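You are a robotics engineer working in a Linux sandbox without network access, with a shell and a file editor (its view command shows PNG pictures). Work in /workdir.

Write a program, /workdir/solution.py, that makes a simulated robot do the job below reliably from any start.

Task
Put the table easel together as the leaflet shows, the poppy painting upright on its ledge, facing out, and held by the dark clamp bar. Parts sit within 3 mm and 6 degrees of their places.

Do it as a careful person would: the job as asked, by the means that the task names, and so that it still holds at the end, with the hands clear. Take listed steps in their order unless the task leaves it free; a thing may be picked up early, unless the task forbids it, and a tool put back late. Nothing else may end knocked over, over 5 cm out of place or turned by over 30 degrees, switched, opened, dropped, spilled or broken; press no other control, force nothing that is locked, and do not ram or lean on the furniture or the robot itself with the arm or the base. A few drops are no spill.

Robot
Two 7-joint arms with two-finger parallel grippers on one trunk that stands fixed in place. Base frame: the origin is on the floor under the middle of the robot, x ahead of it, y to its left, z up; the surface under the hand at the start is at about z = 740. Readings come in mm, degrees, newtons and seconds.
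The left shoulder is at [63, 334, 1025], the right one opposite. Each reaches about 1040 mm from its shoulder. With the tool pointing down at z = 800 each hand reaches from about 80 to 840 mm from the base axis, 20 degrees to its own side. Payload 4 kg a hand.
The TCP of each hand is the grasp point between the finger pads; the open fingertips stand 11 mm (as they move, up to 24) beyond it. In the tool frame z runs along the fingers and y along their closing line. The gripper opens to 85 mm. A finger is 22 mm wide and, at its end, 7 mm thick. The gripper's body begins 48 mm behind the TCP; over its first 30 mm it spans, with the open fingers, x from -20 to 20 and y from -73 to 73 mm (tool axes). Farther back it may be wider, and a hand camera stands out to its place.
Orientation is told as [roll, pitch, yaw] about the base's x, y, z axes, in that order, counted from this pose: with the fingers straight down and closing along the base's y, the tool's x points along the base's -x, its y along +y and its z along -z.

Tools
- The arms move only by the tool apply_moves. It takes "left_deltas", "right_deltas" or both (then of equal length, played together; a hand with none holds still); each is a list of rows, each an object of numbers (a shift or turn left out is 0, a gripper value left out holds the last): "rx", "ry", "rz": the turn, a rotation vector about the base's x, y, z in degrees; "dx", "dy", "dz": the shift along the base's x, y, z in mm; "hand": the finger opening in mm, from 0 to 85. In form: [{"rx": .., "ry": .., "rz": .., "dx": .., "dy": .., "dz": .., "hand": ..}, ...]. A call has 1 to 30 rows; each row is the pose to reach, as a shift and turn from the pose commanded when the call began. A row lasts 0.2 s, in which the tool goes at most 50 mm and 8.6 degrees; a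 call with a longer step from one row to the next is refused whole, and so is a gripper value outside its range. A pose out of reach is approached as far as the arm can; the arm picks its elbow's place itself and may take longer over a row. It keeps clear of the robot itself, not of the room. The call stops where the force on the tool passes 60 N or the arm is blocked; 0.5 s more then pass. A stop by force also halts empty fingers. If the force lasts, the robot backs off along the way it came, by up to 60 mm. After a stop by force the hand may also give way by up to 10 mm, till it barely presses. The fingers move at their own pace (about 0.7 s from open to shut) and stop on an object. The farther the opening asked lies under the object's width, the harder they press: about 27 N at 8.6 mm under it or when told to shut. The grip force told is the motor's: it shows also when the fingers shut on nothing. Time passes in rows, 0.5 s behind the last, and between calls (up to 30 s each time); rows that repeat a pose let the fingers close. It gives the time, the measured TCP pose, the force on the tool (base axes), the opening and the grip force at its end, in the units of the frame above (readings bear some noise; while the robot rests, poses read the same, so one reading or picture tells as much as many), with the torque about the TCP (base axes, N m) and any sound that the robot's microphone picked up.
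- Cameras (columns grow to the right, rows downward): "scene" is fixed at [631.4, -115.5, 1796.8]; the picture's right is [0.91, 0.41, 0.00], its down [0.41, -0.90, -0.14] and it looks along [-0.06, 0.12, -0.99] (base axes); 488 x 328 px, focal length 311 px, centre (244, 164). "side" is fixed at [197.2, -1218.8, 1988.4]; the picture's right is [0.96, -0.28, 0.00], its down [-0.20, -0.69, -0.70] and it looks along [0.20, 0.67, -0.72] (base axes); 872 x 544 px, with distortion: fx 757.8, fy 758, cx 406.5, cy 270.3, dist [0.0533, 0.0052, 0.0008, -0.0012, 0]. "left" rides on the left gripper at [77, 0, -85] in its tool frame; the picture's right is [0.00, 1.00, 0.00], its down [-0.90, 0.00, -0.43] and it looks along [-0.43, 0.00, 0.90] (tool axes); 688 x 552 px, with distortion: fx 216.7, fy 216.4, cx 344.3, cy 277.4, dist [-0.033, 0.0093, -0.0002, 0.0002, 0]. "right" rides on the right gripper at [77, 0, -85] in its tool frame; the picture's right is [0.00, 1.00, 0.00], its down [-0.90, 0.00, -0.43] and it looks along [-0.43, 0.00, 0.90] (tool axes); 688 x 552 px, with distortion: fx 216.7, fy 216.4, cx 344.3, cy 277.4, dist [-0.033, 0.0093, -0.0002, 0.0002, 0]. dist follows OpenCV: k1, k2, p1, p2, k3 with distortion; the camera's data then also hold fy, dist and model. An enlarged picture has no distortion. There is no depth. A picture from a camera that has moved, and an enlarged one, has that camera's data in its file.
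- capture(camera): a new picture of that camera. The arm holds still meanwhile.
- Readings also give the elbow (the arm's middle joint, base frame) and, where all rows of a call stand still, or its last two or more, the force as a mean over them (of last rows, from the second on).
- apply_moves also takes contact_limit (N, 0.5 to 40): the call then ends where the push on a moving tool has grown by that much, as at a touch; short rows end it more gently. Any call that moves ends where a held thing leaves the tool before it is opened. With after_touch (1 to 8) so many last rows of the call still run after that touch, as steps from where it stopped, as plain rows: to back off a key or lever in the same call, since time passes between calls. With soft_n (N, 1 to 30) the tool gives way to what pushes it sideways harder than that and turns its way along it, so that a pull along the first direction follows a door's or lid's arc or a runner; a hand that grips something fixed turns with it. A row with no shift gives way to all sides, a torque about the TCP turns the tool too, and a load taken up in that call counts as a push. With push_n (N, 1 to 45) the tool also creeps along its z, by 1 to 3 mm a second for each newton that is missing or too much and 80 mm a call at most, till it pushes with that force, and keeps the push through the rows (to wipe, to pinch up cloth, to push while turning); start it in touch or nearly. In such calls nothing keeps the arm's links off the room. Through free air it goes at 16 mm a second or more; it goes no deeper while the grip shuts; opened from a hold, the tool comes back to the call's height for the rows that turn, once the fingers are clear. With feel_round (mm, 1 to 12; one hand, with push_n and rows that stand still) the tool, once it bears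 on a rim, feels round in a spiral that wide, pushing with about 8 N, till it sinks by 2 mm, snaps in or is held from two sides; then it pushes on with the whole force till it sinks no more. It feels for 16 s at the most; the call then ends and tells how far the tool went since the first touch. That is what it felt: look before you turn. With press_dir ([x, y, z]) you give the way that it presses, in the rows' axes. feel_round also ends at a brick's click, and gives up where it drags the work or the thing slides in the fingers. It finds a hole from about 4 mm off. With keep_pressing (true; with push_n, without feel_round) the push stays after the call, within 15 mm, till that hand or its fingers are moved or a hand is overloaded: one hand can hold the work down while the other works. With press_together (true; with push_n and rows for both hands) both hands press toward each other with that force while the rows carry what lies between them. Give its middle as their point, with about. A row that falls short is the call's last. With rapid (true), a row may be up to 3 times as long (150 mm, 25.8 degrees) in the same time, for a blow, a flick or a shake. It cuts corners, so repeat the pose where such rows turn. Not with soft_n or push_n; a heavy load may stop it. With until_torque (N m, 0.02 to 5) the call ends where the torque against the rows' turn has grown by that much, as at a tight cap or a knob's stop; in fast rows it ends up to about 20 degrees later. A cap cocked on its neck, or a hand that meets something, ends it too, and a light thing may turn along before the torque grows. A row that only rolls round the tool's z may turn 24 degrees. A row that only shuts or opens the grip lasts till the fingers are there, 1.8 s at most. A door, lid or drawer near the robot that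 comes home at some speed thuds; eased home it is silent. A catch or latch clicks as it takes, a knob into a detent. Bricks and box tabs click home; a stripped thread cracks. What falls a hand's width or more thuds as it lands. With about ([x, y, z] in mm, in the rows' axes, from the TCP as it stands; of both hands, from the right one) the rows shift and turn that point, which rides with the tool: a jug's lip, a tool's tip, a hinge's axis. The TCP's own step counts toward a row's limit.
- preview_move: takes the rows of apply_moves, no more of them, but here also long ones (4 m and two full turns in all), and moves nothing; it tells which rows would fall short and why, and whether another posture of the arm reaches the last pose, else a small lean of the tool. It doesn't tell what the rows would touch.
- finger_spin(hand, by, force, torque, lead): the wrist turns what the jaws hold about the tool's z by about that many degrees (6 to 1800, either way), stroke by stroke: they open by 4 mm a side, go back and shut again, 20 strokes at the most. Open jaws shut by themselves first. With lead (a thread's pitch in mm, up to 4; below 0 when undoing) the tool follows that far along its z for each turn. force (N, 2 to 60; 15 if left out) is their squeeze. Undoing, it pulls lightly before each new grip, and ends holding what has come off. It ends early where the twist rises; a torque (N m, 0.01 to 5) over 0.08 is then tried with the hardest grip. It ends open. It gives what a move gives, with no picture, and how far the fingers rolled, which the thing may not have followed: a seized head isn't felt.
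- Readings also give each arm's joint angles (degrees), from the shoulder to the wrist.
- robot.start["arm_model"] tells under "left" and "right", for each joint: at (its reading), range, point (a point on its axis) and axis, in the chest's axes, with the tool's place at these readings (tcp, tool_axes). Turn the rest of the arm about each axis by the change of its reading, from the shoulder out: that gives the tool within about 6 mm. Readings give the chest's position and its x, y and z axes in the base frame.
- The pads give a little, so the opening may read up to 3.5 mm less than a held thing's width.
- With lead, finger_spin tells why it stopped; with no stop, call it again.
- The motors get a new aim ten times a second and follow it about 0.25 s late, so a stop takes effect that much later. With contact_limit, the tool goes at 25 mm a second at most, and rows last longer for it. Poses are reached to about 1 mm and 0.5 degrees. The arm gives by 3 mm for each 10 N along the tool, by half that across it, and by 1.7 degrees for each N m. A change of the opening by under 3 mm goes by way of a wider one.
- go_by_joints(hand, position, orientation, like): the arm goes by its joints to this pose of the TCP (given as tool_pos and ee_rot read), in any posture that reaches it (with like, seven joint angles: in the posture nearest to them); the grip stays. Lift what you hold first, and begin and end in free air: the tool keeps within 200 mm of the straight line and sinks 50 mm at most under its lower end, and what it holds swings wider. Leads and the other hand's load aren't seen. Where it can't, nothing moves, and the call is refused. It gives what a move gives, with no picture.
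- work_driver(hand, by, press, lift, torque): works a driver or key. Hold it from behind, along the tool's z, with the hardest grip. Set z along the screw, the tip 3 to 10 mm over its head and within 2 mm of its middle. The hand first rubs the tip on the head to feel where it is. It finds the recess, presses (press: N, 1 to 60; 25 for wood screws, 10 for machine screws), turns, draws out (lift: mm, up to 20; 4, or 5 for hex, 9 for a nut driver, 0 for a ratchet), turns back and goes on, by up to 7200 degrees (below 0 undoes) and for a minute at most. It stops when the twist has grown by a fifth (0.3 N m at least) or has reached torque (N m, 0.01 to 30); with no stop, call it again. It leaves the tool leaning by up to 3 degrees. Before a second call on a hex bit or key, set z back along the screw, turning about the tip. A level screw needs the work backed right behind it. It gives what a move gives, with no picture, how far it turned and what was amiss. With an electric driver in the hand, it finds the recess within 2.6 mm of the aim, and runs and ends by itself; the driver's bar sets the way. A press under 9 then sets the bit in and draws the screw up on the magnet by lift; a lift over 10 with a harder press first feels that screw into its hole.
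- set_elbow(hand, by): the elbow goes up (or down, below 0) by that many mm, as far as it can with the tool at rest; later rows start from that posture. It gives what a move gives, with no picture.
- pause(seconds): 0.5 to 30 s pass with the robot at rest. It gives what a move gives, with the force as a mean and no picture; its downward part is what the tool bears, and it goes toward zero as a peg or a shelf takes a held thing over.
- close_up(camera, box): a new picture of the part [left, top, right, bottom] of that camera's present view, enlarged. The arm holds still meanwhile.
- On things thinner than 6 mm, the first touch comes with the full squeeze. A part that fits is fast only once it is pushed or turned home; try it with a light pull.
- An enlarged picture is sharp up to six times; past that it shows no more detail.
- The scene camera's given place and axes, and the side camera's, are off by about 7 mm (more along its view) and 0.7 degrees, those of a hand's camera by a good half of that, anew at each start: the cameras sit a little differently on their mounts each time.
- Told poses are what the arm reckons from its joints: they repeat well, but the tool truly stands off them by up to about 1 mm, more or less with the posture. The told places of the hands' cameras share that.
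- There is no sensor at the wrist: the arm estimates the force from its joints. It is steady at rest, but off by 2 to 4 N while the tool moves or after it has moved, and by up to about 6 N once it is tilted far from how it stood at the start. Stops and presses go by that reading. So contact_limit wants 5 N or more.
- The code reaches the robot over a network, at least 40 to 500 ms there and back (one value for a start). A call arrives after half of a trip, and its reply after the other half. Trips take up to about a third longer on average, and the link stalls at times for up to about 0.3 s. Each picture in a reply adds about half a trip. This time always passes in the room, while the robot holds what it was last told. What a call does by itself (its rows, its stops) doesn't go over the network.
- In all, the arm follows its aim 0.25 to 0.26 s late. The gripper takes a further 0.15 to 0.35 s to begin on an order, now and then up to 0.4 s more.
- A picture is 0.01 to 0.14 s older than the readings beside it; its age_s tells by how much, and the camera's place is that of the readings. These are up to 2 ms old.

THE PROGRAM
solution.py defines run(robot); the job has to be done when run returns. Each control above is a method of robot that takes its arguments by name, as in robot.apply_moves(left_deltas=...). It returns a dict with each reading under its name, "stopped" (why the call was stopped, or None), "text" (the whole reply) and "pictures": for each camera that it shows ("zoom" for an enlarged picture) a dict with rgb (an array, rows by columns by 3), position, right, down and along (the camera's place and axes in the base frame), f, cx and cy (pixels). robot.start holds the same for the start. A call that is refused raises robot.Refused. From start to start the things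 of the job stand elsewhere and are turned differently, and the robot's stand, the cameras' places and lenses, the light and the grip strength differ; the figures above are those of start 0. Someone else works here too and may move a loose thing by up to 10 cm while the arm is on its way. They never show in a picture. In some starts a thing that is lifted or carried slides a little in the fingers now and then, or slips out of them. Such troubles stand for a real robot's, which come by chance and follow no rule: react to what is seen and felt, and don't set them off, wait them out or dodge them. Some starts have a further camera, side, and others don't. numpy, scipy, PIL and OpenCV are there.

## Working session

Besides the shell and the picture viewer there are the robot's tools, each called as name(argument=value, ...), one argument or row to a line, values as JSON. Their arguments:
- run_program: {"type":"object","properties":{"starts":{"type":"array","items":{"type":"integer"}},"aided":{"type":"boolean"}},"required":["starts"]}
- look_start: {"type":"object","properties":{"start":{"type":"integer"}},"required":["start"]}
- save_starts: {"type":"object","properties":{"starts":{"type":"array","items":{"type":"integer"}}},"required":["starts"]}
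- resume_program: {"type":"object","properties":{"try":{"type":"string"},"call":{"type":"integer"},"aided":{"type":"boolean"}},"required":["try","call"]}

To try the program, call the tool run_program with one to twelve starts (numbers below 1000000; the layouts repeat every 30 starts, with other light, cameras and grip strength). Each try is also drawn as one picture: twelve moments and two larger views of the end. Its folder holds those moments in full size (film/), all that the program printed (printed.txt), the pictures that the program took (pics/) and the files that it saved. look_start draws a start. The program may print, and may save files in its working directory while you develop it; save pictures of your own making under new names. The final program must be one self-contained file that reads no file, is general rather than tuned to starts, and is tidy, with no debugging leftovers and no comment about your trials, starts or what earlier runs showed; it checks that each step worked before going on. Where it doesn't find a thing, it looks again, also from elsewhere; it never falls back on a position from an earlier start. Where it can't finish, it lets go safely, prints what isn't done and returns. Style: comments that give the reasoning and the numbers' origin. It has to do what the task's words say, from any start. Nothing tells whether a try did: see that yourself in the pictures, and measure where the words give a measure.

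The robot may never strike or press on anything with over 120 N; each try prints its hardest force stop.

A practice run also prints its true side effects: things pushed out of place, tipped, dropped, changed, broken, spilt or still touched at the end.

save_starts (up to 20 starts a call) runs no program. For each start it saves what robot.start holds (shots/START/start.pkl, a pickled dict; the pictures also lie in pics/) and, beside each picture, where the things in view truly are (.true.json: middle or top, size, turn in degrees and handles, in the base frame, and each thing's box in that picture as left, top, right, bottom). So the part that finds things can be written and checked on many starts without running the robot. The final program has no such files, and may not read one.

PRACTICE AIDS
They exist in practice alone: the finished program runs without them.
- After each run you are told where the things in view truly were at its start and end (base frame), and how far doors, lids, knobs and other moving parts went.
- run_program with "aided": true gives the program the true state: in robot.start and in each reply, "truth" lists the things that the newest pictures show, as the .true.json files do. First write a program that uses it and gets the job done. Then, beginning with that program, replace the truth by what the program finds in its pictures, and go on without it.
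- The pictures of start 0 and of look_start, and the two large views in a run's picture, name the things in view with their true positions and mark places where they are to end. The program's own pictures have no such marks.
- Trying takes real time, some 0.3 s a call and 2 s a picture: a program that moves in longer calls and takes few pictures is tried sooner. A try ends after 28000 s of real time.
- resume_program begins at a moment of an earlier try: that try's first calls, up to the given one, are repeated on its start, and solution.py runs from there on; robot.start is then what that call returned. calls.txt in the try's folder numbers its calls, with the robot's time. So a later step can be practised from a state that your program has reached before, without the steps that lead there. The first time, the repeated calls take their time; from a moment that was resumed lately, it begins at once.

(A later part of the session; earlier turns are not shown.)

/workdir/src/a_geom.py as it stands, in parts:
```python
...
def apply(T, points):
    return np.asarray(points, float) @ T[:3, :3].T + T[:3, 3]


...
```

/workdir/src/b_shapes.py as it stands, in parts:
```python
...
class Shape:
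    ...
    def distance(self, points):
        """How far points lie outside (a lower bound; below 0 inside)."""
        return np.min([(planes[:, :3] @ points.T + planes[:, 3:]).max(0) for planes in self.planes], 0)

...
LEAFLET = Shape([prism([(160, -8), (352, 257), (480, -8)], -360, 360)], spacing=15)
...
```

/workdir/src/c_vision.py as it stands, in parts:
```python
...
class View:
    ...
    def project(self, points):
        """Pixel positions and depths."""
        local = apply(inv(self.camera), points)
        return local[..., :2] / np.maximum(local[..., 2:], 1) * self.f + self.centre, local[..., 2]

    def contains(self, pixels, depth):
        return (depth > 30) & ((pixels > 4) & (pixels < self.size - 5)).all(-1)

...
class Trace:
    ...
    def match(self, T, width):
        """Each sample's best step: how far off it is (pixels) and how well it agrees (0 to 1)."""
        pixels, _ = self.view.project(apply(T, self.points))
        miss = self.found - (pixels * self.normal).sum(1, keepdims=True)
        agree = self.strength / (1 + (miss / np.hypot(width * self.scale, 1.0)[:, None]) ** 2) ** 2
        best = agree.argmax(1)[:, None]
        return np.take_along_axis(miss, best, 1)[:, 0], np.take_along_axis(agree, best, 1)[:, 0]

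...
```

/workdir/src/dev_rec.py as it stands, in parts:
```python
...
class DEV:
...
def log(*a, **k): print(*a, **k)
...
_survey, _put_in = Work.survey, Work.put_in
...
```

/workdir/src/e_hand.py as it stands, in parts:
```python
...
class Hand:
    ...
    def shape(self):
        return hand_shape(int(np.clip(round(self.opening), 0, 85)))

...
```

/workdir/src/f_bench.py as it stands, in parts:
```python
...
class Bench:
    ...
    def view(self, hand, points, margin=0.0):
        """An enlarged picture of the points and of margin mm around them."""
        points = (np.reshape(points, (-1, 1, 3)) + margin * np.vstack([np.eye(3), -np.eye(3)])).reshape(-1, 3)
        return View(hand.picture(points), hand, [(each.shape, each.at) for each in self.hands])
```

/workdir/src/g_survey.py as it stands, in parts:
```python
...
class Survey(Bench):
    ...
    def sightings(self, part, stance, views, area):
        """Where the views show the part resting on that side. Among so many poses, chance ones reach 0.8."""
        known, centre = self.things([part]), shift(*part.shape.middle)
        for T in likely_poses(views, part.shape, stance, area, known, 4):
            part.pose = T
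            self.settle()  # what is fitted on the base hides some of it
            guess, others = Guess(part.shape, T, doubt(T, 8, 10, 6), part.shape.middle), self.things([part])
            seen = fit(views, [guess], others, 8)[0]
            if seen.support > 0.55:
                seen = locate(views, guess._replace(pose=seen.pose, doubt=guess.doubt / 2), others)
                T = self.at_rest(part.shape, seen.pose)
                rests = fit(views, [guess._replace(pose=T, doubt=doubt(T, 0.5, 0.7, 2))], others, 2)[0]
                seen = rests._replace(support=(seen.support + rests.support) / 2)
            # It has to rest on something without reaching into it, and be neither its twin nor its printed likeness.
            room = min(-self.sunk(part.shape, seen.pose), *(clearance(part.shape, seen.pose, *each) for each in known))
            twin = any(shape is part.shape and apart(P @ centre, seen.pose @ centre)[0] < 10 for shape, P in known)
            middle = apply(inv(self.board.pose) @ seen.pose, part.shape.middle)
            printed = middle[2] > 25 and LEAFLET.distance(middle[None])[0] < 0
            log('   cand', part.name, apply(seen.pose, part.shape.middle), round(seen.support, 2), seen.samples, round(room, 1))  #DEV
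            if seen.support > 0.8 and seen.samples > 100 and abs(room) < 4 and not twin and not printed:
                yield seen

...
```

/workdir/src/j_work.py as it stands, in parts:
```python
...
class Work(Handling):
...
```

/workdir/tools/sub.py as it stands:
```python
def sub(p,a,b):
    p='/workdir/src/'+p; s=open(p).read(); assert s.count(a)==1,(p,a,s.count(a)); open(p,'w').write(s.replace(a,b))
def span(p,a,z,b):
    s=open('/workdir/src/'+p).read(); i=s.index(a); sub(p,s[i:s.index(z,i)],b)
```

View /workdir/v/r_045_scene.png

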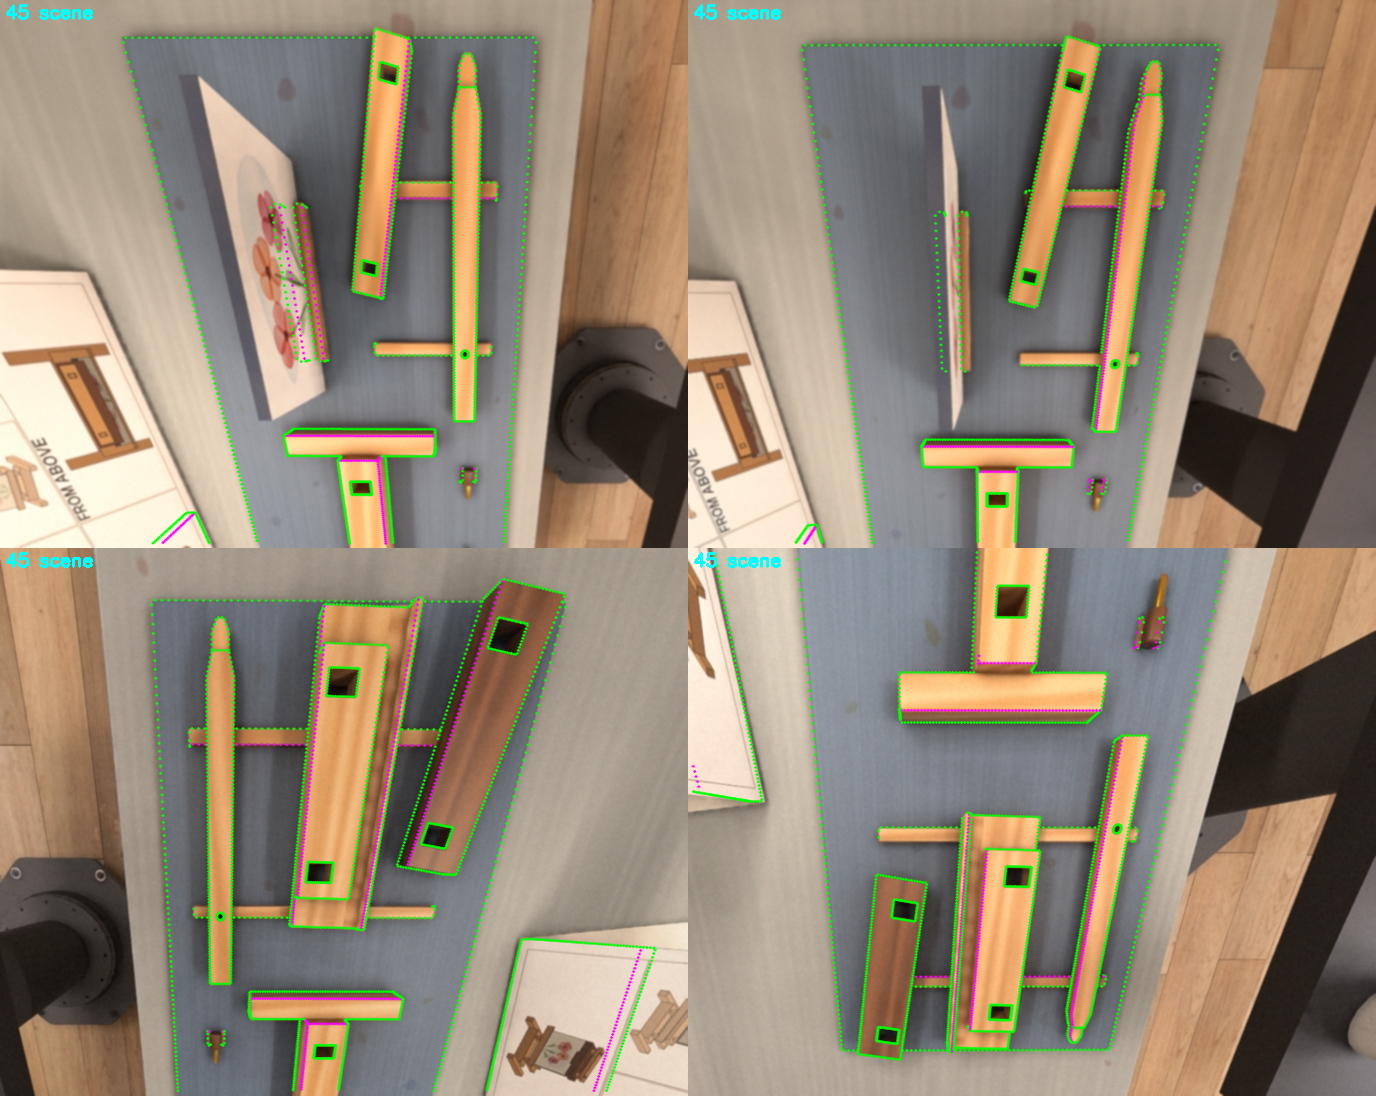

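```bash
cd /workdir && python3 - <<'EOF'
import re,glob,numpy as np
# all candidates in logs: those that are far from the accepted/true pose, with support
rows=[];true=[]
for f in sorted(glob.glob('runs/0[34]*/dev.txt')):
    c=[]
    for l in open(f):
        m=re.match(r'\s+cand (.*?) \[(.*?)\] (\S+) (\S+) (\S+)',l)
        if m: c.append((m[1],np.array(m[2].split(),float),float(m[3]),int(m[4]),float(m[5]))); continue
        m=re.match(r'found (.*?) \[(.*?)\] \[.*?\] \((.*?), (.*?)\) err \[(.*?)\]',l)
        if m:
            p=np.array(m[2].split(),float); e=np.array(m[5].split(),float)
            true.append((m[1],float(m[3]),int(m[4]),round(np.linalg.norm(e),1),f[5:-8]))
            if m[1] not in('post','peg'):
                for x in c:
                    if np.linalg.norm(x[1]-(p-e))>40 and x[2]>.7: rows.append((x[2],f[5:-8],x[0],x[1].round().tolist(),x[3],x[4],float(m[3])))
        if l.startswith('found'): c=[]
for r in sorted(rows,reverse=True)[:40]: print(r)
print(len(true))
for n in ('painting','post','peg','ledge','clamp bar','top rail'):
    t=[x for x in true if x[0]==n]; print(n,len(t),sorted(x[1] for x in t)[:10],sorted(x[2] for x in t)[:10],[x for x in t if x[3]>8])
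EOF
```

```text
(0.92, '049_start134', 'painting', [729.0, 44.0, 808.0], 268, -0.0, 0.92)
(0.91, '034_start27', 'painting', [805.0, 51.0, 804.0], 262, 2.7, 0.93)
(0.9, '042_start20', 'painting', [847.0, -30.0, 759.0], 282, 13.2, 1.0)
(0.9, '042_start20', 'painting', [847.0, -30.0, 759.0], 282, 13.2, 1.0)
(0.9, '034_start27', 'painting', [811.0, 50.0, 799.0], 264, -1.7, 0.93)
(0.9, '034_start27', 'painting', [806.0, 51.0, 801.0], 271, -0.1, 0.93)
(0.88, '033_start21', 'painting', [703.0, -80.0, 815.0], 302, 12.7, 1.0)
(0.87, '036_start35', 'painting', [712.0, 22.0, 809.0], 289, -0.1, 0.95)
(0.87, '035_start35', 'painting', [712.0, 22.0, 810.0], 285, 1.3, 0.95)
(0.87, '035_start35', 'painting', [712.0, 21.0, 809.0], 286, -0.3, 0.95)
(0.86, '039_start126', 'painting', [620.0, -181.0, 821.0], 306, 16.2, 0.97)
(0.85, '030_start5', 'painting', [708.0, 21.0, 807.0], 285, -3.5, 0.89)
(0.84, '042_start17', 'painting', [760.0, 51.0, 813.0], 262, 0.3, 0.95)
(0.84, '030_start10', 'painting', [648.0, -123.0, 826.0], 334, 19.2, 0.93)
(0.83, '039_start126', 'painting', [619.0, -181.0, 817.0], 310, 13.0, 0.97)
(0.83, '039_start126', 'painting', [618.0, -181.0, 818.0], 309, 13.5, 0.97)
(0.83, '039_start126', 'painting', [618.0, -181.0, 818.0], 309, 13.5, 0.97)
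(0.83, '036_start35', 'painting', [704.0, 23.0, 810.0], 290, -0.1, 0.95)
(0.83, '035_start41', 'painting', [594.0, 23.0, 810.0], 322, -0.2, 0.94)
(0.82, '049_start134', 'painting', [736.0, 35.0, 808.0], 249, 0.7, 0.92)
(0.82, '049_start134', 'painting', [732.0, 44.0, 809.0], 268, 0.1, 0.92)
(0.82, '042_start22', 'painting', [673.0, -114.0, 816.0], 308, 15.9, 1.0)
(0.82, '036_start54', 'top rail', [571.0, -695.0, 769.0], 155, 3.6, 0.82)
(0.82, '036_start41', 'painting', [593.0, 23.0, 810.0], 321, -0.1, 0.94)
(0.82, '033_start21', 'painting', [707.0, -79.0, 806.0], 309, 2.4, 1.0)
(0.82, '030_start11', 'painting', [594.0, 23.0, 809.0], 317, -2.6, 0.96)
(0.81, '036_start41', 'painting', [594.0, 22.0, 810.0], 321, -0.2, 0.94)
(0.8, '049_start134', 'painting', [734.0, 44.0, 808.0], 346, -0.1, 0.9)
(0.8, '039_start126', 'painting', [679.0, -171.0, 747.0], 362, 1.0, 0.97)
(0.8, '039_start126', 'painting', [679.0, -171.0, 747.0], 362, 0.8, 0.97)
(0.8, '038_start126', 'painting', [627.0, -178.0, 803.0], 360, -0.6, 0.96)
(0.8, '036_start54', 'top rail', [506.0, -700.0, 762.0], 153, 5.5, 0.82)
(0.8, '034_start17', 'painting', [769.0, -44.0, 803.0], 315, -1.3, 0.95)
(0.8, '033_start19', 'top rail', [608.0, -260.0, 787.0], 201, 3.1, 0.8)
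(0.8, '031_start17', 'painting', [769.0, -44.0, 803.0], 318, -1.2, 0.95)
(0.79, '042_start14', 'painting', [734.0, 42.0, 808.0], 357, 0.2, 0.95)
(0.79, '038_start126', 'painting', [626.0, -178.0, 803.0], 362, -0.3, 0.96)
(0.79, '036_start54', 'top rail', [503.0, -698.0, 766.0], 161, 5.2, 0.82)
(0.79, '034_start23', 'painting', [712.0, 219.0, 812.0], 407, 6.9, 0.94)
(0.79, '033_start21', 'painting', [708.0, -133.0, 814.0], 412, 9.4, 1.0)
694
painting 103 [0.88, 0.89, 0.89, 0.9, 0.9, 0.9, 0.9, 0.9, 0.91, 0.91] [268, 394, 395, 396, 396, 396, 396, 396, 396, 396] [('painting', 0.92, 268, np.float64(358.9), '049_start134')]
post 179 [0.84, 0.87, 0.88, 0.89, 0.89, 0.89, 0.9, 0.9, 0.9, 0.91] [455, 465, 477, 477, 477, 477, 478, 479, 480, 480] []
peg 163 [0.68, 0.7, 0.72, 0.74, 0.76, 0.76, 0.77, 0.8, 0.81, 0.85] [105, 135, 146, 148, 148, 150, 160, 163, 164, 164] [('peg', 0.68, 188, np.float64(211.1), '030_start12'), ('peg', 0.8, 196, np.float64(281.9), '030_start12'), ('peg', 0.76, 183, np.float64(207.6), '030_start5'), ('peg', 0.72, 195, np.float64(228.6), '030_start5'), ('peg', 0.7, 199, np.float64(229.7), '030_start5'), ('peg', 0.74, 183, np.float64(206.7), '030_start5'), ('peg', 0.77, 183, np.float64(207.1), '030_start5'), ('peg', 0.76, 182, np.float64(208.6), '030_start5'), ('peg', 0.88, 171, np.float64(13.4), '034_start24')]
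ledge 81 [0.88, 0.88, 0.88, 0.89, 0.89, 0.89, 0.89, 0.89, 0.89, 0.89] [555, 581, 591, 707, 708, 709, 717, 809, 863, 883] []
clamp bar 82 [0.83, 0.91, 0.92, 0.93, 0.93, 0.93, 0.94, 0.94, 0.94, 0.94] [472, 486, 486, 491, 506, 506, 511, 515, 523, 528] []
top rail 84 [0.69, 0.8, 0.82, 0.89, 0.91, 0.91, 0.92, 0.93, 0.93, 0.94] [155, 159, 194, 197, 201, 224, 226, 236, 243, 245] [('top rail', 0.69, 236, np.float64(402.8), '031_start16'), ('top rail', 0.8, 201, np.float64(63.6), '033_start19'), ('top rail', 0.82, 155, np.float64(404.1), '036_start54')]
```

```bash
cd /workdir && cat > /tmp/e.py <<'EOF'
exec(open('/workdir/tools/sub.py').read())
sub('g_survey.py','''                seen = rests._replace(support=(seen.support + rests.support) / 2)
''','''                # Any straight edges bear out half a part, so what is out of frame counts as chance would.
                points = apply(rests.pose, part.shape.points)
                framed = np.mean([view.contains(*view.project(points)) for view in views])
                log('   framed', round(framed, 2), round((seen.support + rests.support) / 2, 2))  #DEV
                seen = rests._replace(support=framed * (seen.support + rests.support) / 2 + (1 - framed) * 0.5)
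''')
sub('g_survey.py','''            printed = middle[2] > 25 and LEAFLET.distance(middle[None])[0] < 0''','''            printed = middle[2] > 25 and middle[0] > LEAFLET.corners[:, 0].min()''')
sub('g_survey.py','''and be neither its twin nor its printed likeness.''','''and be neither its twin nor part of the leaflet.''')
EOF
python3 /tmp/e.py; cat > /tmp/p.py <<'EOF'
def _st(w): 
    _survey(w); raise SystemExit('survey done')
Work.survey=_st
EOF
mkdir -p /tmp/sv; ls -d runs/034_* runs/035_* runs/036_* runs/042_* runs/049_* | xargs -n1 basename | (OMP_NUM_THREADS=1 PATCH=/tmp/p.py xargs -P2 -I{} sh -c 'python3 tools/replay.py {} > /tmp/sv/{}.txt 2>&1'); ls /tmp/sv | wc -l
```

```text
Still running in the background as job /tmp/bash_jobs.1000/87b0544f0276 (pid 11823).
```

```bash
cd /workdir && ls /tmp/sv | wc -l; cat > /tmp/st.py <<'EOF'
import re,glob,numpy as np
rows=[];true=[]
for f in sorted(glob.glob('/tmp/sv/*.txt')):
    c=[];fr=None;L=open(f).read().splitlines()
    for l in L:
        m=re.match(r'\s+framed (\S+) (\S+)',l)
        if m: fr=(float(m[1]),float(m[2])); continue
        m=re.match(r'\s+cand (.*?) \[(.*?)\] (\S+) (\S+) (\S+)',l)
        if m: c.append((m[1],np.array(m[2].split(),float),float(m[3]),fr,float(m[5]))); fr=None; continue
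        m=re.match(r'found (.*?) \[(.*?)\] \[.*?\] \((.*?), (.*?)\) err \[(.*?)\]',l)
        if m:
            p=np.array(m[2].split(),float); e=np.array(m[5].split(),float)
            true.append((float(m[3]),m[1],[x[3] for x in c if np.allclose(x[1],p)][0],round(float(np.linalg.norm(e)),1),f[8:-4]))
            if m[1] not in('post','peg'):
                for x in c:
                    if np.linalg.norm(x[1]-(p-e))>40 and x[2]>.6: rows.append((x[2],f[8:-4],x[0],x[1].round().tolist(),x[3],x[4]))
        if 'NOT FOUND' in l: print(f,l,sorted(c,key=lambda x:-x[2])[:1])
        if l.startswith('found'): c=[]
    if not any('survey done' in l for l in L): print(f,[l for l in L if 'differs' in l or 'Error' in l][:1])
for r in sorted(rows,reverse=True)[:12]: print(r)
print(len(true))
for t in sorted(true)[:14]: print(t)
print([t for t in true if t[3]>4])
EOF
python3 /tmp/st.py
```

```text
33
/tmp/sv/034_start16.txt ['replay differs at 12: close_up / preview_move']
/tmp/sv/034_start17.txt ['replay differs at 12: close_up / preview_move']
/tmp/sv/034_start18.txt ['replay differs at 12: close_up / preview_move']
/tmp/sv/034_start25.txt ['replay differs at 12: close_up / preview_move']
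/tmp/sv/034_start26.txt ['replay differs at 15: close_up / preview_move']
/tmp/sv/034_start27.txt ['replay differs at 12: close_up / preview_move']
/tmp/sv/034_start28.txt ['replay differs at 12: close_up / preview_move']
/tmp/sv/034_start29.txt ['replay differs at 12: close_up / preview_move']
/tmp/sv/035_start54.txt found top rail NOT FOUND [('top rail', array([ 621.21, -312.66,  767.36]), 1.0, (1.0, 1.0), -5.3)]
/tmp/sv/035_start54.txt found top rail NOT FOUND [('top rail', array([523.06, 162.65, 766.41]), 0.88, (0.93, 0.91), -6.9)]
/tmp/sv/035_start54.txt ['replay differs at 77: close_up / apply_moves']
/tmp/sv/036_start28.txt found top rail NOT FOUND [('top rail', array([307.12, -20.18, 751.58]), 0.76, (0.63, 0.92), -0.2)]
/tmp/sv/036_start28.txt ['replay differs at 56: preview_move / apply_moves']
/tmp/sv/036_start54.txt []
/tmp/sv/042_start12.txt []
(0.74, '034_start23', 'painting', [712.0, 219.0, 812.0], (0.83, 0.78), 6.8)
(0.72, '036_start35', 'painting', [712.0, 22.0, 809.0], (0.58, 0.87), -0.2)
(0.72, '035_start53', 'painting', [711.0, 219.0, 811.0], (0.8, 0.77), 7.6)
(0.71, '036_start53', 'painting', [712.0, 218.0, 811.0], (0.8, 0.76), 7.1)
(0.71, '035_start41', 'painting', [594.0, 23.0, 810.0], (0.65, 0.83), -0.2)
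(0.71, '035_start35', 'painting', [712.0, 22.0, 810.0], (0.57, 0.87), 1.3)
(0.71, '035_start35', 'painting', [712.0, 21.0, 809.0], (0.58, 0.87), -0.4)
(0.71, '034_start23', 'painting', [711.0, 211.0, 813.0], (0.79, 0.77), 7.6)
(0.7, '036_start41', 'painting', [594.0, 22.0, 810.0], (0.65, 0.81), -0.2)
(0.7, '036_start41', 'painting', [593.0, 23.0, 810.0], (0.65, 0.81), -0.1)
(0.7, '035_start53', 'painting', [716.0, 218.0, 803.0], (0.81, 0.75), 0.0)
(0.7, '035_start34', 'painting', [772.0, 92.0, 808.0], (0.98, 0.71), 6.0)
182
(0.86, 'peg', (1.0, 0.86), 1.2, '035_start43')
(0.87, 'peg', (1.0, 0.87), 1.3, '035_start41')
(0.87, 'peg', (1.0, 0.87), 1.3, '036_start43')
(0.88, 'ledge', (0.83, 0.96), 1.2, '036_start29')
(0.88, 'ledge', (1.0, 0.88), 1.0, '036_start28')
(0.89, 'ledge', (1.0, 0.89), 0.2, '035_start53')
(0.89, 'ledge', (1.0, 0.89), 0.2, '036_start53')
(0.89, 'peg', (1.0, 0.89), 0.7, '035_start54')
(0.89, 'peg', (1.0, 0.89), 0.8, '036_start35')
(0.89, 'peg', (1.0, 0.89), 1.2, '036_start25')
(0.89, 'peg', (1.0, 0.89), 1.6, '035_start32')
(0.9, 'peg', (1.0, 0.9), 0.7, '034_start24')
(0.9, 'peg', (1.0, 0.9), 0.7, '035_start35')
(0.9, 'peg', (1.0, 0.9), 0.7, '035_start39')
[]
```

```bash
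cd /workdir && grep -n 'found\|^The' runs/036_start54/dev.txt | cut -c1-170 | head -20; grep -n 'found\|^The' runs/035_start54/dev.txt | cut -c1-170 | head -20;  grep -n 'found top\|found paint\|cand top' /tmp/sv/034_start24.txt /tmp/sv/036_start54.txt | cut -c1-170 | head -20; grep -n 'cand top' runs/035_start54/dev.txt | head -4
```

```text
33:found ledge [542.5  171.04 770.53] [0.29 0.15 0.02] (0.95, 900) err [0.5  1.04 0.53]
42:found post [ 470.04 -338.74  762.78] [   0.14  127.06 -127.42] (0.98, 484) err [ 0.04  0.26 -0.22]
51:found post [469.86 170.12 763.39] [-89.8   -0.14  -0.11] (0.97, 485) err [-0.14  1.12  0.39]
60:found painting [ 615.09 -324.9   808.32] [  -0.     -0.17 -180.  ] (0.99, 396) err [0.09 0.1  0.32]
69:found clamp bar [688.86 193.94 758.97] [  8.27   7.24 -93.97] (1.0, 552) err [ 0.86  0.94 -0.03]
118:found top rail NOT FOUND
128:found peg [465.08 -33.41 754.3 ] [-0.05 -0.07 -0.24] (0.98, 189) err [ 0.08  0.59 -0.7 ]
133:found peg [ 465.39 -136.31  754.22] [ -0.21  -0.2  178.63] (0.91, 188) err [ 0.39 -0.31 -0.78]
172:found top rail [ 653.34 -300.21  755.36] [   0.05   -0.64 -175.23] (0.99, 194) err [ 0.34 -0.21  0.36]
392:The gremlin drops painting after 26 [ 612. -324.  883.]
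395:The painting: it slipped out of the fingers.
413:found painting [ 688.25 -325.8   762.71] [ 110.98    0.28 -139.7 ] (0.93, 496) err [0.25 0.2  0.71]
428:The painting: the fingers shut to 0 mm, not 10.
447:The painting: the fingers shut to 0 mm, not 10.
467:found painting [ 699.52 -299.42  760.61] [  2.01 104.78  -3.34] (1.0, 496) err [ 1.52 -0.42  0.61]
492:found top rail NOT FOUND
548:found top rail NOT FOUND
633:found top rail NOT FOUND
646:The painting: there is no way to take it.
673:found top rail NOT FOUND
33:found ledge [542.21 170.63 770.41] [0.28 0.18 0.01] (0.96, 901) err [0.21 0.63 0.41]
42:found post [ 469.78 -338.91  762.96] [   0.1   127.06 -127.41] (0.98, 485) err [-0.22  0.09 -0.04]
51:found post [469.54 169.72 763.23] [-89.81  -0.13  -0.13] (0.97, 485) err [-0.46  0.72  0.23]
60:found painting [ 614.82 -325.01  808.45] [  -0.06   -0.13 -179.96] (0.99, 396) err [-0.18 -0.01  0.45]
69:found clamp bar [688.62 193.63 759.14] [  8.51   7.56 -93.93] (1.0, 554) err [0.62 0.63 0.14]
118:found top rail NOT FOUND
128:found peg [465.09 -33.45 754.43] [-0.17 -0.07 -0.02] (0.97, 189) err [ 0.09  0.55 -0.57]
137:found peg [ 465.22 -136.2   754.4 ] [ -0.2   -0.06 178.78] (0.89, 189) err [ 0.22 -0.2  -0.6 ]
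176:found top rail [ 653.25 -299.84  755.39] [-0.35 -0.05  4.82] (0.99, 197) err [0.25 0.16 0.39]
533:The easel is together and has been checked.
/tmp/sv/034_start24.txt:69:found painting [ 615.2  -324.85  808.94] [   0.     -0.12 -179.94] (0.98, 396) err [0.2  0.15 0.94]
/tmp/sv/034_start24.txt:81:   cand top rail [ 769.2  -251.26  761.35] 0.37 440 -6.6
/tmp/sv/034_start24.txt:82:   cand top rail [ 769.2  -251.26  761.35] 0.37 440 -6.6
/tmp/sv/034_start24.txt:83:   cand top rail [ 763.44 -331.41  766.43] 0.42 434 11.3
/tmp/sv/034_start24.txt:84:   cand top rail [ 763.44 -331.41  766.43] 0.42 434 11.3
/tmp/sv/034_start24.txt:85:   cand top rail [307.89 279.19 751.92] 0.27 307 0.4
/tmp/sv/034_start24.txt:86:   cand top rail [307.89 279.19 751.92] 0.27 307 0.4
/tmp/sv/034_start24.txt:87:   cand top rail [316.71 242.5  763.23] 0.21 365 15.3
/tmp/sv/034_start24.txt:88:   cand top rail [316.71 242.5  763.23] 0.21 365 15.3
/tmp/sv/034_start24.txt:89:   cand top rail [ 763.36 -331.41  766.54] 0.42 434 11.4
/tmp/sv/034_start24.txt:90:   cand top rail [ 763.36 -331.41  766.54] 0.42 434 11.4
/tmp/sv/034_start24.txt:92:   cand top rail [ 653.9  -299.67  755.52] 0.94 218 0.2
/tmp/sv/034_start24.txt:94:   cand top rail [ 653.9  -299.67  755.52] 0.94 218 0.2
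/tmp/sv/034_start24.txt:95:   cand top rail [371.17  83.66 748.78] 0.39 434 -16.9
/tmp/sv/034_start24.txt:96:   cand top rail [371.17  83.66 748.78] 0.39 434 -16.9
/tmp/sv/034_start24.txt:97:   cand top rail [364.51  77.77 734.06] 0.43 428 -19.4
/tmp/sv/034_start24.txt:98:   cand top rail [364.51  77.77 734.06] 0.43 428 -19.4
/tmp/sv/034_start24.txt:99:found top rail [ 653.9  -299.67  755.52] [ 0.13 -0.26  4.72] (0.94, 218) err [0.9  0.33 0.52]
70:   cand top rail [ 768.28 -320.14  758.75] 0.41 428 -5.2
71:   cand top rail [ 768.28 -320.14  758.75] 0.41 428 -5.2
72:   cand top rail [ 774.58 -336.32  745.28] 0.41 434 -11.0
73:   cand top rail [ 774.58 -336.32  745.28] 0.41 434 -11.0
```

```bash
cd /workdir && grep -n -B1 'top rail \[ *65[0-9]' /tmp/sv/035_start54.txt /tmp/sv/036_start54.txt runs/035_start54/dev.txt | cut -c1-170 | head -30; grep -B1 'top rail \[ *621\|top rail \[ *523' /tmp/sv/035_start54.txt
```

```text
/tmp/sv/035_start54.txt-192-   framed 0.63 0.89
/tmp/sv/035_start54.txt:193:   cand top rail [ 653.56 -296.75  761.94] 0.75 124 -0.7
/tmp/sv/035_start54.txt-194-   framed 0.63 0.89
/tmp/sv/035_start54.txt:195:   cand top rail [ 653.56 -296.75  761.94] 0.75 124 -0.7
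/tmp/sv/035_start54.txt-196-   framed 0.47 0.99
/tmp/sv/035_start54.txt:197:   cand top rail [ 653.25 -299.84  755.39] 0.73 197 0.1
/tmp/sv/035_start54.txt-198-   framed 0.47 0.99
/tmp/sv/035_start54.txt:199:   cand top rail [ 653.25 -299.84  755.39] 0.73 197 0.1
--
/tmp/sv/035_start54.txt-238-   cand top rail [401.71 206.33 796.31] 0.45 317 26.2
/tmp/sv/035_start54.txt:239:   cand top rail [ 652.2  -367.18  857.34] 0.35 272 15.1
/tmp/sv/035_start54.txt:240:   cand top rail [ 652.2  -367.18  857.34] 0.35 272 15.1
--
runs/035_start54/dev.txt-165-   cand top rail [ 769.47 -333.46  750.91] 0.48 382 -19.0
runs/035_start54/dev.txt:166:   cand top rail [ 653.56 -296.76  762.03] 0.89 125 -0.6
runs/035_start54/dev.txt:167:   cand top rail [ 653.56 -296.76  762.03] 0.89 125 -0.6
runs/035_start54/dev.txt:168:   cand top rail [ 653.25 -299.84  755.39] 0.99 197 0.1
runs/035_start54/dev.txt:169:   cand top rail [ 653.25 -299.84  755.39] 0.99 197 0.1
--
runs/035_start54/dev.txt-175-   cand top rail [367.44 190.69 741.83] 0.37 440 -13.4
runs/035_start54/dev.txt:176:found top rail [ 653.25 -299.84  755.39] [-0.35 -0.05  4.82] (0.99, 197) err [0.25 0.16 0.39]
--
runs/035_start54/dev.txt-476-grasp top rail 4 8 5
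runs/035_start54/dev.txt:477:pick top rail [ 653.2  -300.11  754.8 ] [   0.06   -0.19 -175.33] (1.0, 208) err [ 0.2  -0.11 -0.2 ]
   framed 1.0 1.0
   cand top rail [ 621.21 -312.66  767.36] 1.0 10 -5.3
--
   framed 0.93 0.91
   cand top rail [523.06 162.65 766.41] 0.88 62 -6.9
   framed 0.92 0.9
   cand top rail [523.68 160.87 763.88] 0.87 71 -6.8
--
   cand top rail [520.59 206.62 828.11] 0.28 271 -7.0
   cand top rail [523.67 162.31 814.01] 0.48 192 -14.7
   cand top rail [523.67 162.31 814.01] 0.48 192 -14.7
```

```bash
cd /workdir && kill -- -$(cat /tmp/bash_jobs.1000/87b0544f0276/pid); cat > /tmp/e.py <<'EOF'
exec(open('/workdir/tools/sub.py').read())
span('g_survey.py','''                # Any straight edges bear''','''            # It has to rest on''','''                # Any corner of a sheet bears out half a part: what lies out of frame counts against it.
                points = apply(rests.pose, part.shape.points)
                framed = np.mean([view.contains(*view.project(points)) for view in views])
                log('   framed', round(framed, 2), round((seen.support + rests.support) / 2, 2))  #DEV
                seen = rests._replace(support=(seen.support + rests.support) / 2 - (1 - framed) / 4)
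''')
EOF
cat tools/sub.py; python3 /tmp/e.py; sed -n '/def sightings/,/def search/p' src/g_survey.py
```

```text
def sub(p,a,b):
    p='/workdir/src/'+p; s=open(p).read(); assert s.count(a)==1,(p,a,s.count(a)); open(p,'w').write(s.replace(a,b))
def span(p,a,z,b):
    s=open('/workdir/src/'+p).read(); i=s.index(a); sub(p,s[i:s.index(z,i)],b)
    def sightings(self, part, stance, views, area):
        """Where the views show the part resting on that side. Among so many poses, chance ones reach 0.8."""
        known, centre = self.things([part]), shift(*part.shape.middle)
        for T in likely_poses(views, part.shape, stance, area, known, 4):
            part.pose = T
            self.settle()  # what is fitted on the base hides some of it
            guess, others = Guess(part.shape, T, doubt(T, 8, 10, 6), part.shape.middle), self.things([part])
            seen = fit(views, [guess], others, 8)[0]
            if seen.support > 0.55:
                seen = locate(views, guess._replace(pose=seen.pose, doubt=guess.doubt / 2), others)
                T = self.at_rest(part.shape, seen.pose)
                rests = fit(views, [guess._replace(pose=T, doubt=doubt(T, 0.5, 0.7, 2))], others, 2)[0]
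                # Any corner of a sheet bears out half a part: what lies out of frame counts against it.
                points = apply(rests.pose, part.shape.points)
                framed = np.mean([view.contains(*view.project(points)) for view in views])
                log('   framed', round(framed, 2), round((seen.support + rests.support) / 2, 2))  #DEV
                seen = rests._replace(support=(seen.support + rests.support) / 2 - (1 - framed) / 4)
            # It has to rest on something without reaching into it, and be neither its twin nor part of the leaflet.
            room = min(-self.sunk(part.shape, seen.pose), *(clearance(part.shape, seen.pose, *each) for each in known))
            twin = any(shape is part.shape and apart(P @ centre, seen.pose @ centre)[0] < 10 for shape, P in known)
            middle = apply(inv(self.board.pose) @ seen.pose, part.shape.middle)
            printed = middle[2] > 25 and middle[0] > LEAFLET.corners[:, 0].min()
            log('   cand', part.name, apply(seen.pose, part.shape.middle), round(seen.support, 2), seen.samples, round(room, 1))  #DEV
            if seen.support > 0.8 and seen.samples > 100 and abs(room) < 4 and not twin and not printed:
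                yield seen

    def search(self, part, looks):
```

```bash
cd /workdir && cat > tools/audit.py <<'EOF'
import re,glob,sys,numpy as np,collections
S=collections.defaultdict(list)
for f in sorted(sum((glob.glob(f'runs/{p}*/dev.txt') for p in sys.argv[1:]),[])):
    n=f[5:-8].replace('_start','/'); c=[]; pegs=[]
    for l in open(f):
        l=l.replace('np.float64','').replace('np.True_','True').replace('np.False_','False')
        if m:=re.match(r'pick (.*?) \[.*\((.*?), (\d+)\)',l): S['pick '+m[1]].append((float(m[2]),n))
        elif m:=re.match(r'  moved \[.*?\] (.*?) \[.*\((.*?), (\d+)\)',l):
            if int(m[3])>100: S['measure '+m[1]].append((float(m[2]),n))
        elif m:=re.match(r'review (.*?) \[.*\((.*?), (\d+)\) err \[(.*?)\]',l):
            if int(m[3])>100 and np.linalg.norm(np.array(m[4].split(),float))<4: S['review '+m[1]].append((float(m[2]),n))
        elif m:=re.match(r'poppies (\S+) (\S+)',l):
            if m[2]!='None': S['poppy share'].append((round(float(m[1]),3),n)); S['poppy z'].append((round(float(m[2])),n))
        elif m:=re.match(r'calib .*\[(.*?)\]$',l): S['calib'].append((min(map(float,m[1].split())),n))
        elif m:=re.match(r'board .*\] (\S+)',l): S['board'].append((float(m[1]),n))
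        elif m:=re.match(r'base (\[.*?\]) ',l):
            v=sorted({s for s,k in eval(m[1]) if k>150},reverse=True); S['base best'].append((v[0],n))
        elif l.startswith('CHECK ['):
            for t,th,se,go,off in eval(l[6:]): S['-togo '+t.split()[-1]].append((-abs(off if t=='painting' else go),n))
        elif m:=re.match(r'\s+cand (peg|post) \[(.*?)\] (\S+) (\S+) (\S+)',l): c.append((m[1],np.array(m[2].split(),float),float(m[3]),int(m[4]),float(m[5])))
        if m:=re.match(r'(found|review|pick) (peg|post) \[(.*?)\]',l): pegs.append(np.array(m[3].split(),float))
    for k,p,s,sa,r in c:
        if min(np.linalg.norm(p-q) for q in pegs)>25 and sa>100 and abs(r)<4: S['-false '+k].append((-s,n))
for k in sorted(S): print(k,len(S[k]),'med',np.median([x[0] for x in S[k]]),' '.join(f'{a}@{b}' for a,b in sorted(S[k])[:7]))
EOF
python3 tools/audit.py 034 035 036 042 043 044
```

```text
Traceback (most recent call last):
  File "/workdir/tools/audit.py", line 17, in <module>
    v=sorted({s for s,k in eval(m[1]) if k>150},reverse=True); S['base best'].append((v[0],n))
                                                                                      ~^^^
IndexError: list index out of range
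```

```bash
cd /workdir && sed -i 's/if k>150},reverse=True);/if k>150},reverse=True) or [0];/' tools/audit.py && python3 tools/audit.py 034 035 036 042 043 044
```

```text
-false peg 1 med -0.43 -0.43@034/17
-false post 54 med -0.38 -0.59@035/38 -0.55@042/17 -0.52@035/41 -0.49@034/23 -0.48@034/18 -0.47@035/18 -0.47@042/19
-togo bar 31 med -0.1 -0.3@035/39 -0.3@042/21 -0.2@034/25 -0.2@035/26 -0.2@042/13 -0.2@042/15 -0.2@042/22
-togo ledge 34 med -0.5 -0.8@035/39 -0.7@034/16 -0.7@034/25 -0.7@042/18 -0.7@043/21 -0.6@034/23 -0.6@034/27
-togo painting 34 med -1.3 -1.9@042/22 -1.9@043/21 -1.8@034/16 -1.8@042/23 -1.7@034/25 -1.7@042/15 -1.7@042/21
-togo peg 69 med -0.5 -1.0@034/29 -1.0@035/18 -0.9@035/54 -0.8@035/43 -0.7@034/24 -0.7@035/41 -0.6@034/16
-togo post 72 med -0.1 -0.5@034/16 -0.4@034/16 -0.4@035/39 -0.3@034/18 -0.3@035/26 -0.3@035/38 -0.3@042/13
-togo rail 31 med -0.7 -0.9@034/16 -0.8@034/27 -0.8@035/43 -0.8@035/53 -0.7@034/17 -0.7@034/23 -0.7@034/24
base best 50 med 0.91 0@034/26 0@034/26 0@034/26 0.84@042/13 0.86@034/27 0.86@042/17 0.87@034/17
board 300 med 0.9 0.67@034/16 0.7@042/21 0.71@042/22 0.72@036/42 0.72@042/21 0.73@034/27 0.73@036/42
calib 89 med 0.91 0.4@034/26 0.47@034/26 0.5@034/26 0.88@036/41 0.88@036/41 0.88@036/43 0.88@036/43
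measure base 1308 med 0.96 0.48@042/19 0.73@034/27 0.75@034/27 0.75@035/54 0.76@034/27 0.78@042/16 0.8@034/16
measure clamp bar 161 med 0.98 0.78@042/22 0.79@042/21 0.91@042/21 0.94@042/21 0.94@042/22 0.95@034/17 0.95@035/32
measure ledge 362 med 0.93 0.77@034/16 0.79@042/16 0.79@043/21 0.8@034/27 0.8@034/27 0.8@042/15 0.81@034/23
measure painting 193 med 0.99 0.83@042/16 0.85@034/17 0.86@034/27 0.86@042/22 0.87@042/16 0.89@035/26 0.9@036/35
measure peg 247 med 0.99 0.87@034/18 0.92@035/53 0.92@042/16 0.93@035/32 0.93@042/12 0.93@042/15 0.94@034/16
measure post 1481 med 0.98 0.77@034/16 0.79@035/18 0.8@036/41 0.81@036/53 0.82@034/29 0.82@035/34 0.82@035/53
measure top rail 159 med 0.98 0.84@042/20 0.86@034/16 0.9@034/24 0.9@042/13 0.91@042/20 0.91@042/20 0.92@035/18
pick clamp bar 50 med 1.0 0.25@035/38 0.94@035/39 0.95@042/22 0.95@043/21 0.98@035/39 0.99@035/18 0.99@035/39
pick ledge 60 med 0.99 0.96@042/14 0.97@035/26 0.97@035/26 0.97@042/14 0.98@035/26 0.98@035/38 0.98@042/14
pick painting 57 med 0.93 0.63@042/15 0.83@036/28 0.84@036/28 0.85@035/42 0.85@036/29 0.85@036/42 0.87@035/41
pick peg 106 med 1.0 0.39@034/24 0.78@042/12 0.99@034/17 0.99@034/18 0.99@034/27 0.99@035/18 0.99@035/35
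pick post 131 med 1.0 0.58@042/17 0.59@042/17 0.59@042/17 0.59@042/17 0.59@042/17 0.59@042/17 0.59@042/22
pick top rail 51 med 1.0 0.17@042/19 0.97@034/24 0.97@042/14 0.98@034/24 0.99@034/25 1.0@034/16 1.0@034/17
poppy share 109 med 0.321 0.279@036/54 0.295@036/54 0.307@035/38 0.308@042/16 0.311@042/20 0.313@035/32 0.315@034/23
poppy z 109 med 70.0 64@036/29 64@036/29 64@036/29 64@036/54 64@036/54 64@036/54 64@036/54
review base 275 med 0.97 0.85@036/41 0.86@034/18 0.86@042/15 0.87@034/18 0.87@034/18 0.87@034/18 0.87@034/18
review clamp bar 73 med 0.98 0.88@042/16 0.92@035/26 0.92@042/19 0.93@042/16 0.93@042/20 0.94@034/27 0.94@042/15
review ledge 45 med 0.97 0.88@042/23 0.89@035/26 0.92@036/54 0.92@042/20 0.93@035/54 0.94@042/15 0.94@042/19
review painting 58 med 0.96 0.82@042/12 0.86@042/15 0.88@042/15 0.88@042/22 0.89@042/23 0.93@035/34 0.93@036/54
review peg 55 med 0.94 0.62@042/15 0.78@042/22 0.8@034/18 0.82@042/22 0.83@034/18 0.84@034/18 0.84@042/23
review post 9 med 0.95 0.72@042/22 0.79@042/13 0.84@042/13 0.91@042/19 0.95@036/54 0.97@035/54 0.97@035/54
review top rail 88 med 0.98 0.26@036/54 0.81@042/18 0.82@042/18 0.82@042/18 0.89@036/28 0.9@042/21 0.91@034/24
```

```bash
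cd /workdir && for r in 036_start29 036_start54 038_start126 039_start126 040* 042_start1[3-9] 042_start2*; do for f in runs/$r/dev.txt; do echo $f $(grep '^poppies' $f | awk '{printf "%.2f/%.0f ", $2,$3}'); done; done; grep -B1 -m3 '^poppies' runs/036_start29/dev.txt | cut -c1-170
```

```text
runs/036_start29/dev.txt 0.32/70 0.34/66 0.33/64 0.34/64 0.34/64 0.32/70
runs/036_start54/dev.txt 0.32/70 0.30/70 0.28/73 0.34/64 0.35/64 0.34/64 0.35/64 0.32/70 0.32/70 0.32/70
runs/038_start126/dev.txt 0.32/70 0.32/70
runs/039_start126/dev.txt 0.00/0 0.00/0
runs/040_start130/dev.txt 0.00/0 0.00/0
runs/042_start13/dev.txt 0.32/70 0.32/70 0.32/70
runs/042_start14/dev.txt 0.32/70 0.32/70 0.33/69
runs/042_start15/dev.txt 0.33/76 0.32/70 0.32/70 0.32/72
runs/042_start16/dev.txt 0.32/71 0.31/71 0.00/0 0.00/0 0.00/0 0.00/0
runs/042_start17/dev.txt
runs/042_start18/dev.txt 0.32/70 0.32/70 0.32/72
runs/042_start19/dev.txt 0.32/70 0.00/0 0.00/0 0.32/70
runs/042_start20/dev.txt 0.32/70 0.31/71 0.32/71
runs/042_start21/dev.txt 0.32/70 0.00/0 0.00/0 0.32/71
runs/042_start22/dev.txt 0.32/70 0.00/0 0.00/0 0.32/71 0.32/71
runs/042_start23/dev.txt 0.32/70 0.32/70 0.32/69
front painting [ 514.97 -223.43  808.69] [0.09 0.03 0.03] (1.0, 197) err [-0.03  1.57  0.69]
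poppies 0.320164891789763 70.28326180257511
--
front painting [ 579.49 -223.51  762.61] [  0.09 102.71   0.33] (0.87, 219) err [3.49 1.49 2.61]
poppies 0.33905874270010306 65.59777102330294
--
front painting [ 581.21 -215.4   764.42] [  1.83 103.22  -1.18] (0.71, 216) err [ 2.21 -0.4   5.42]
poppies 0.3308141532119547 64.3914849428868
```

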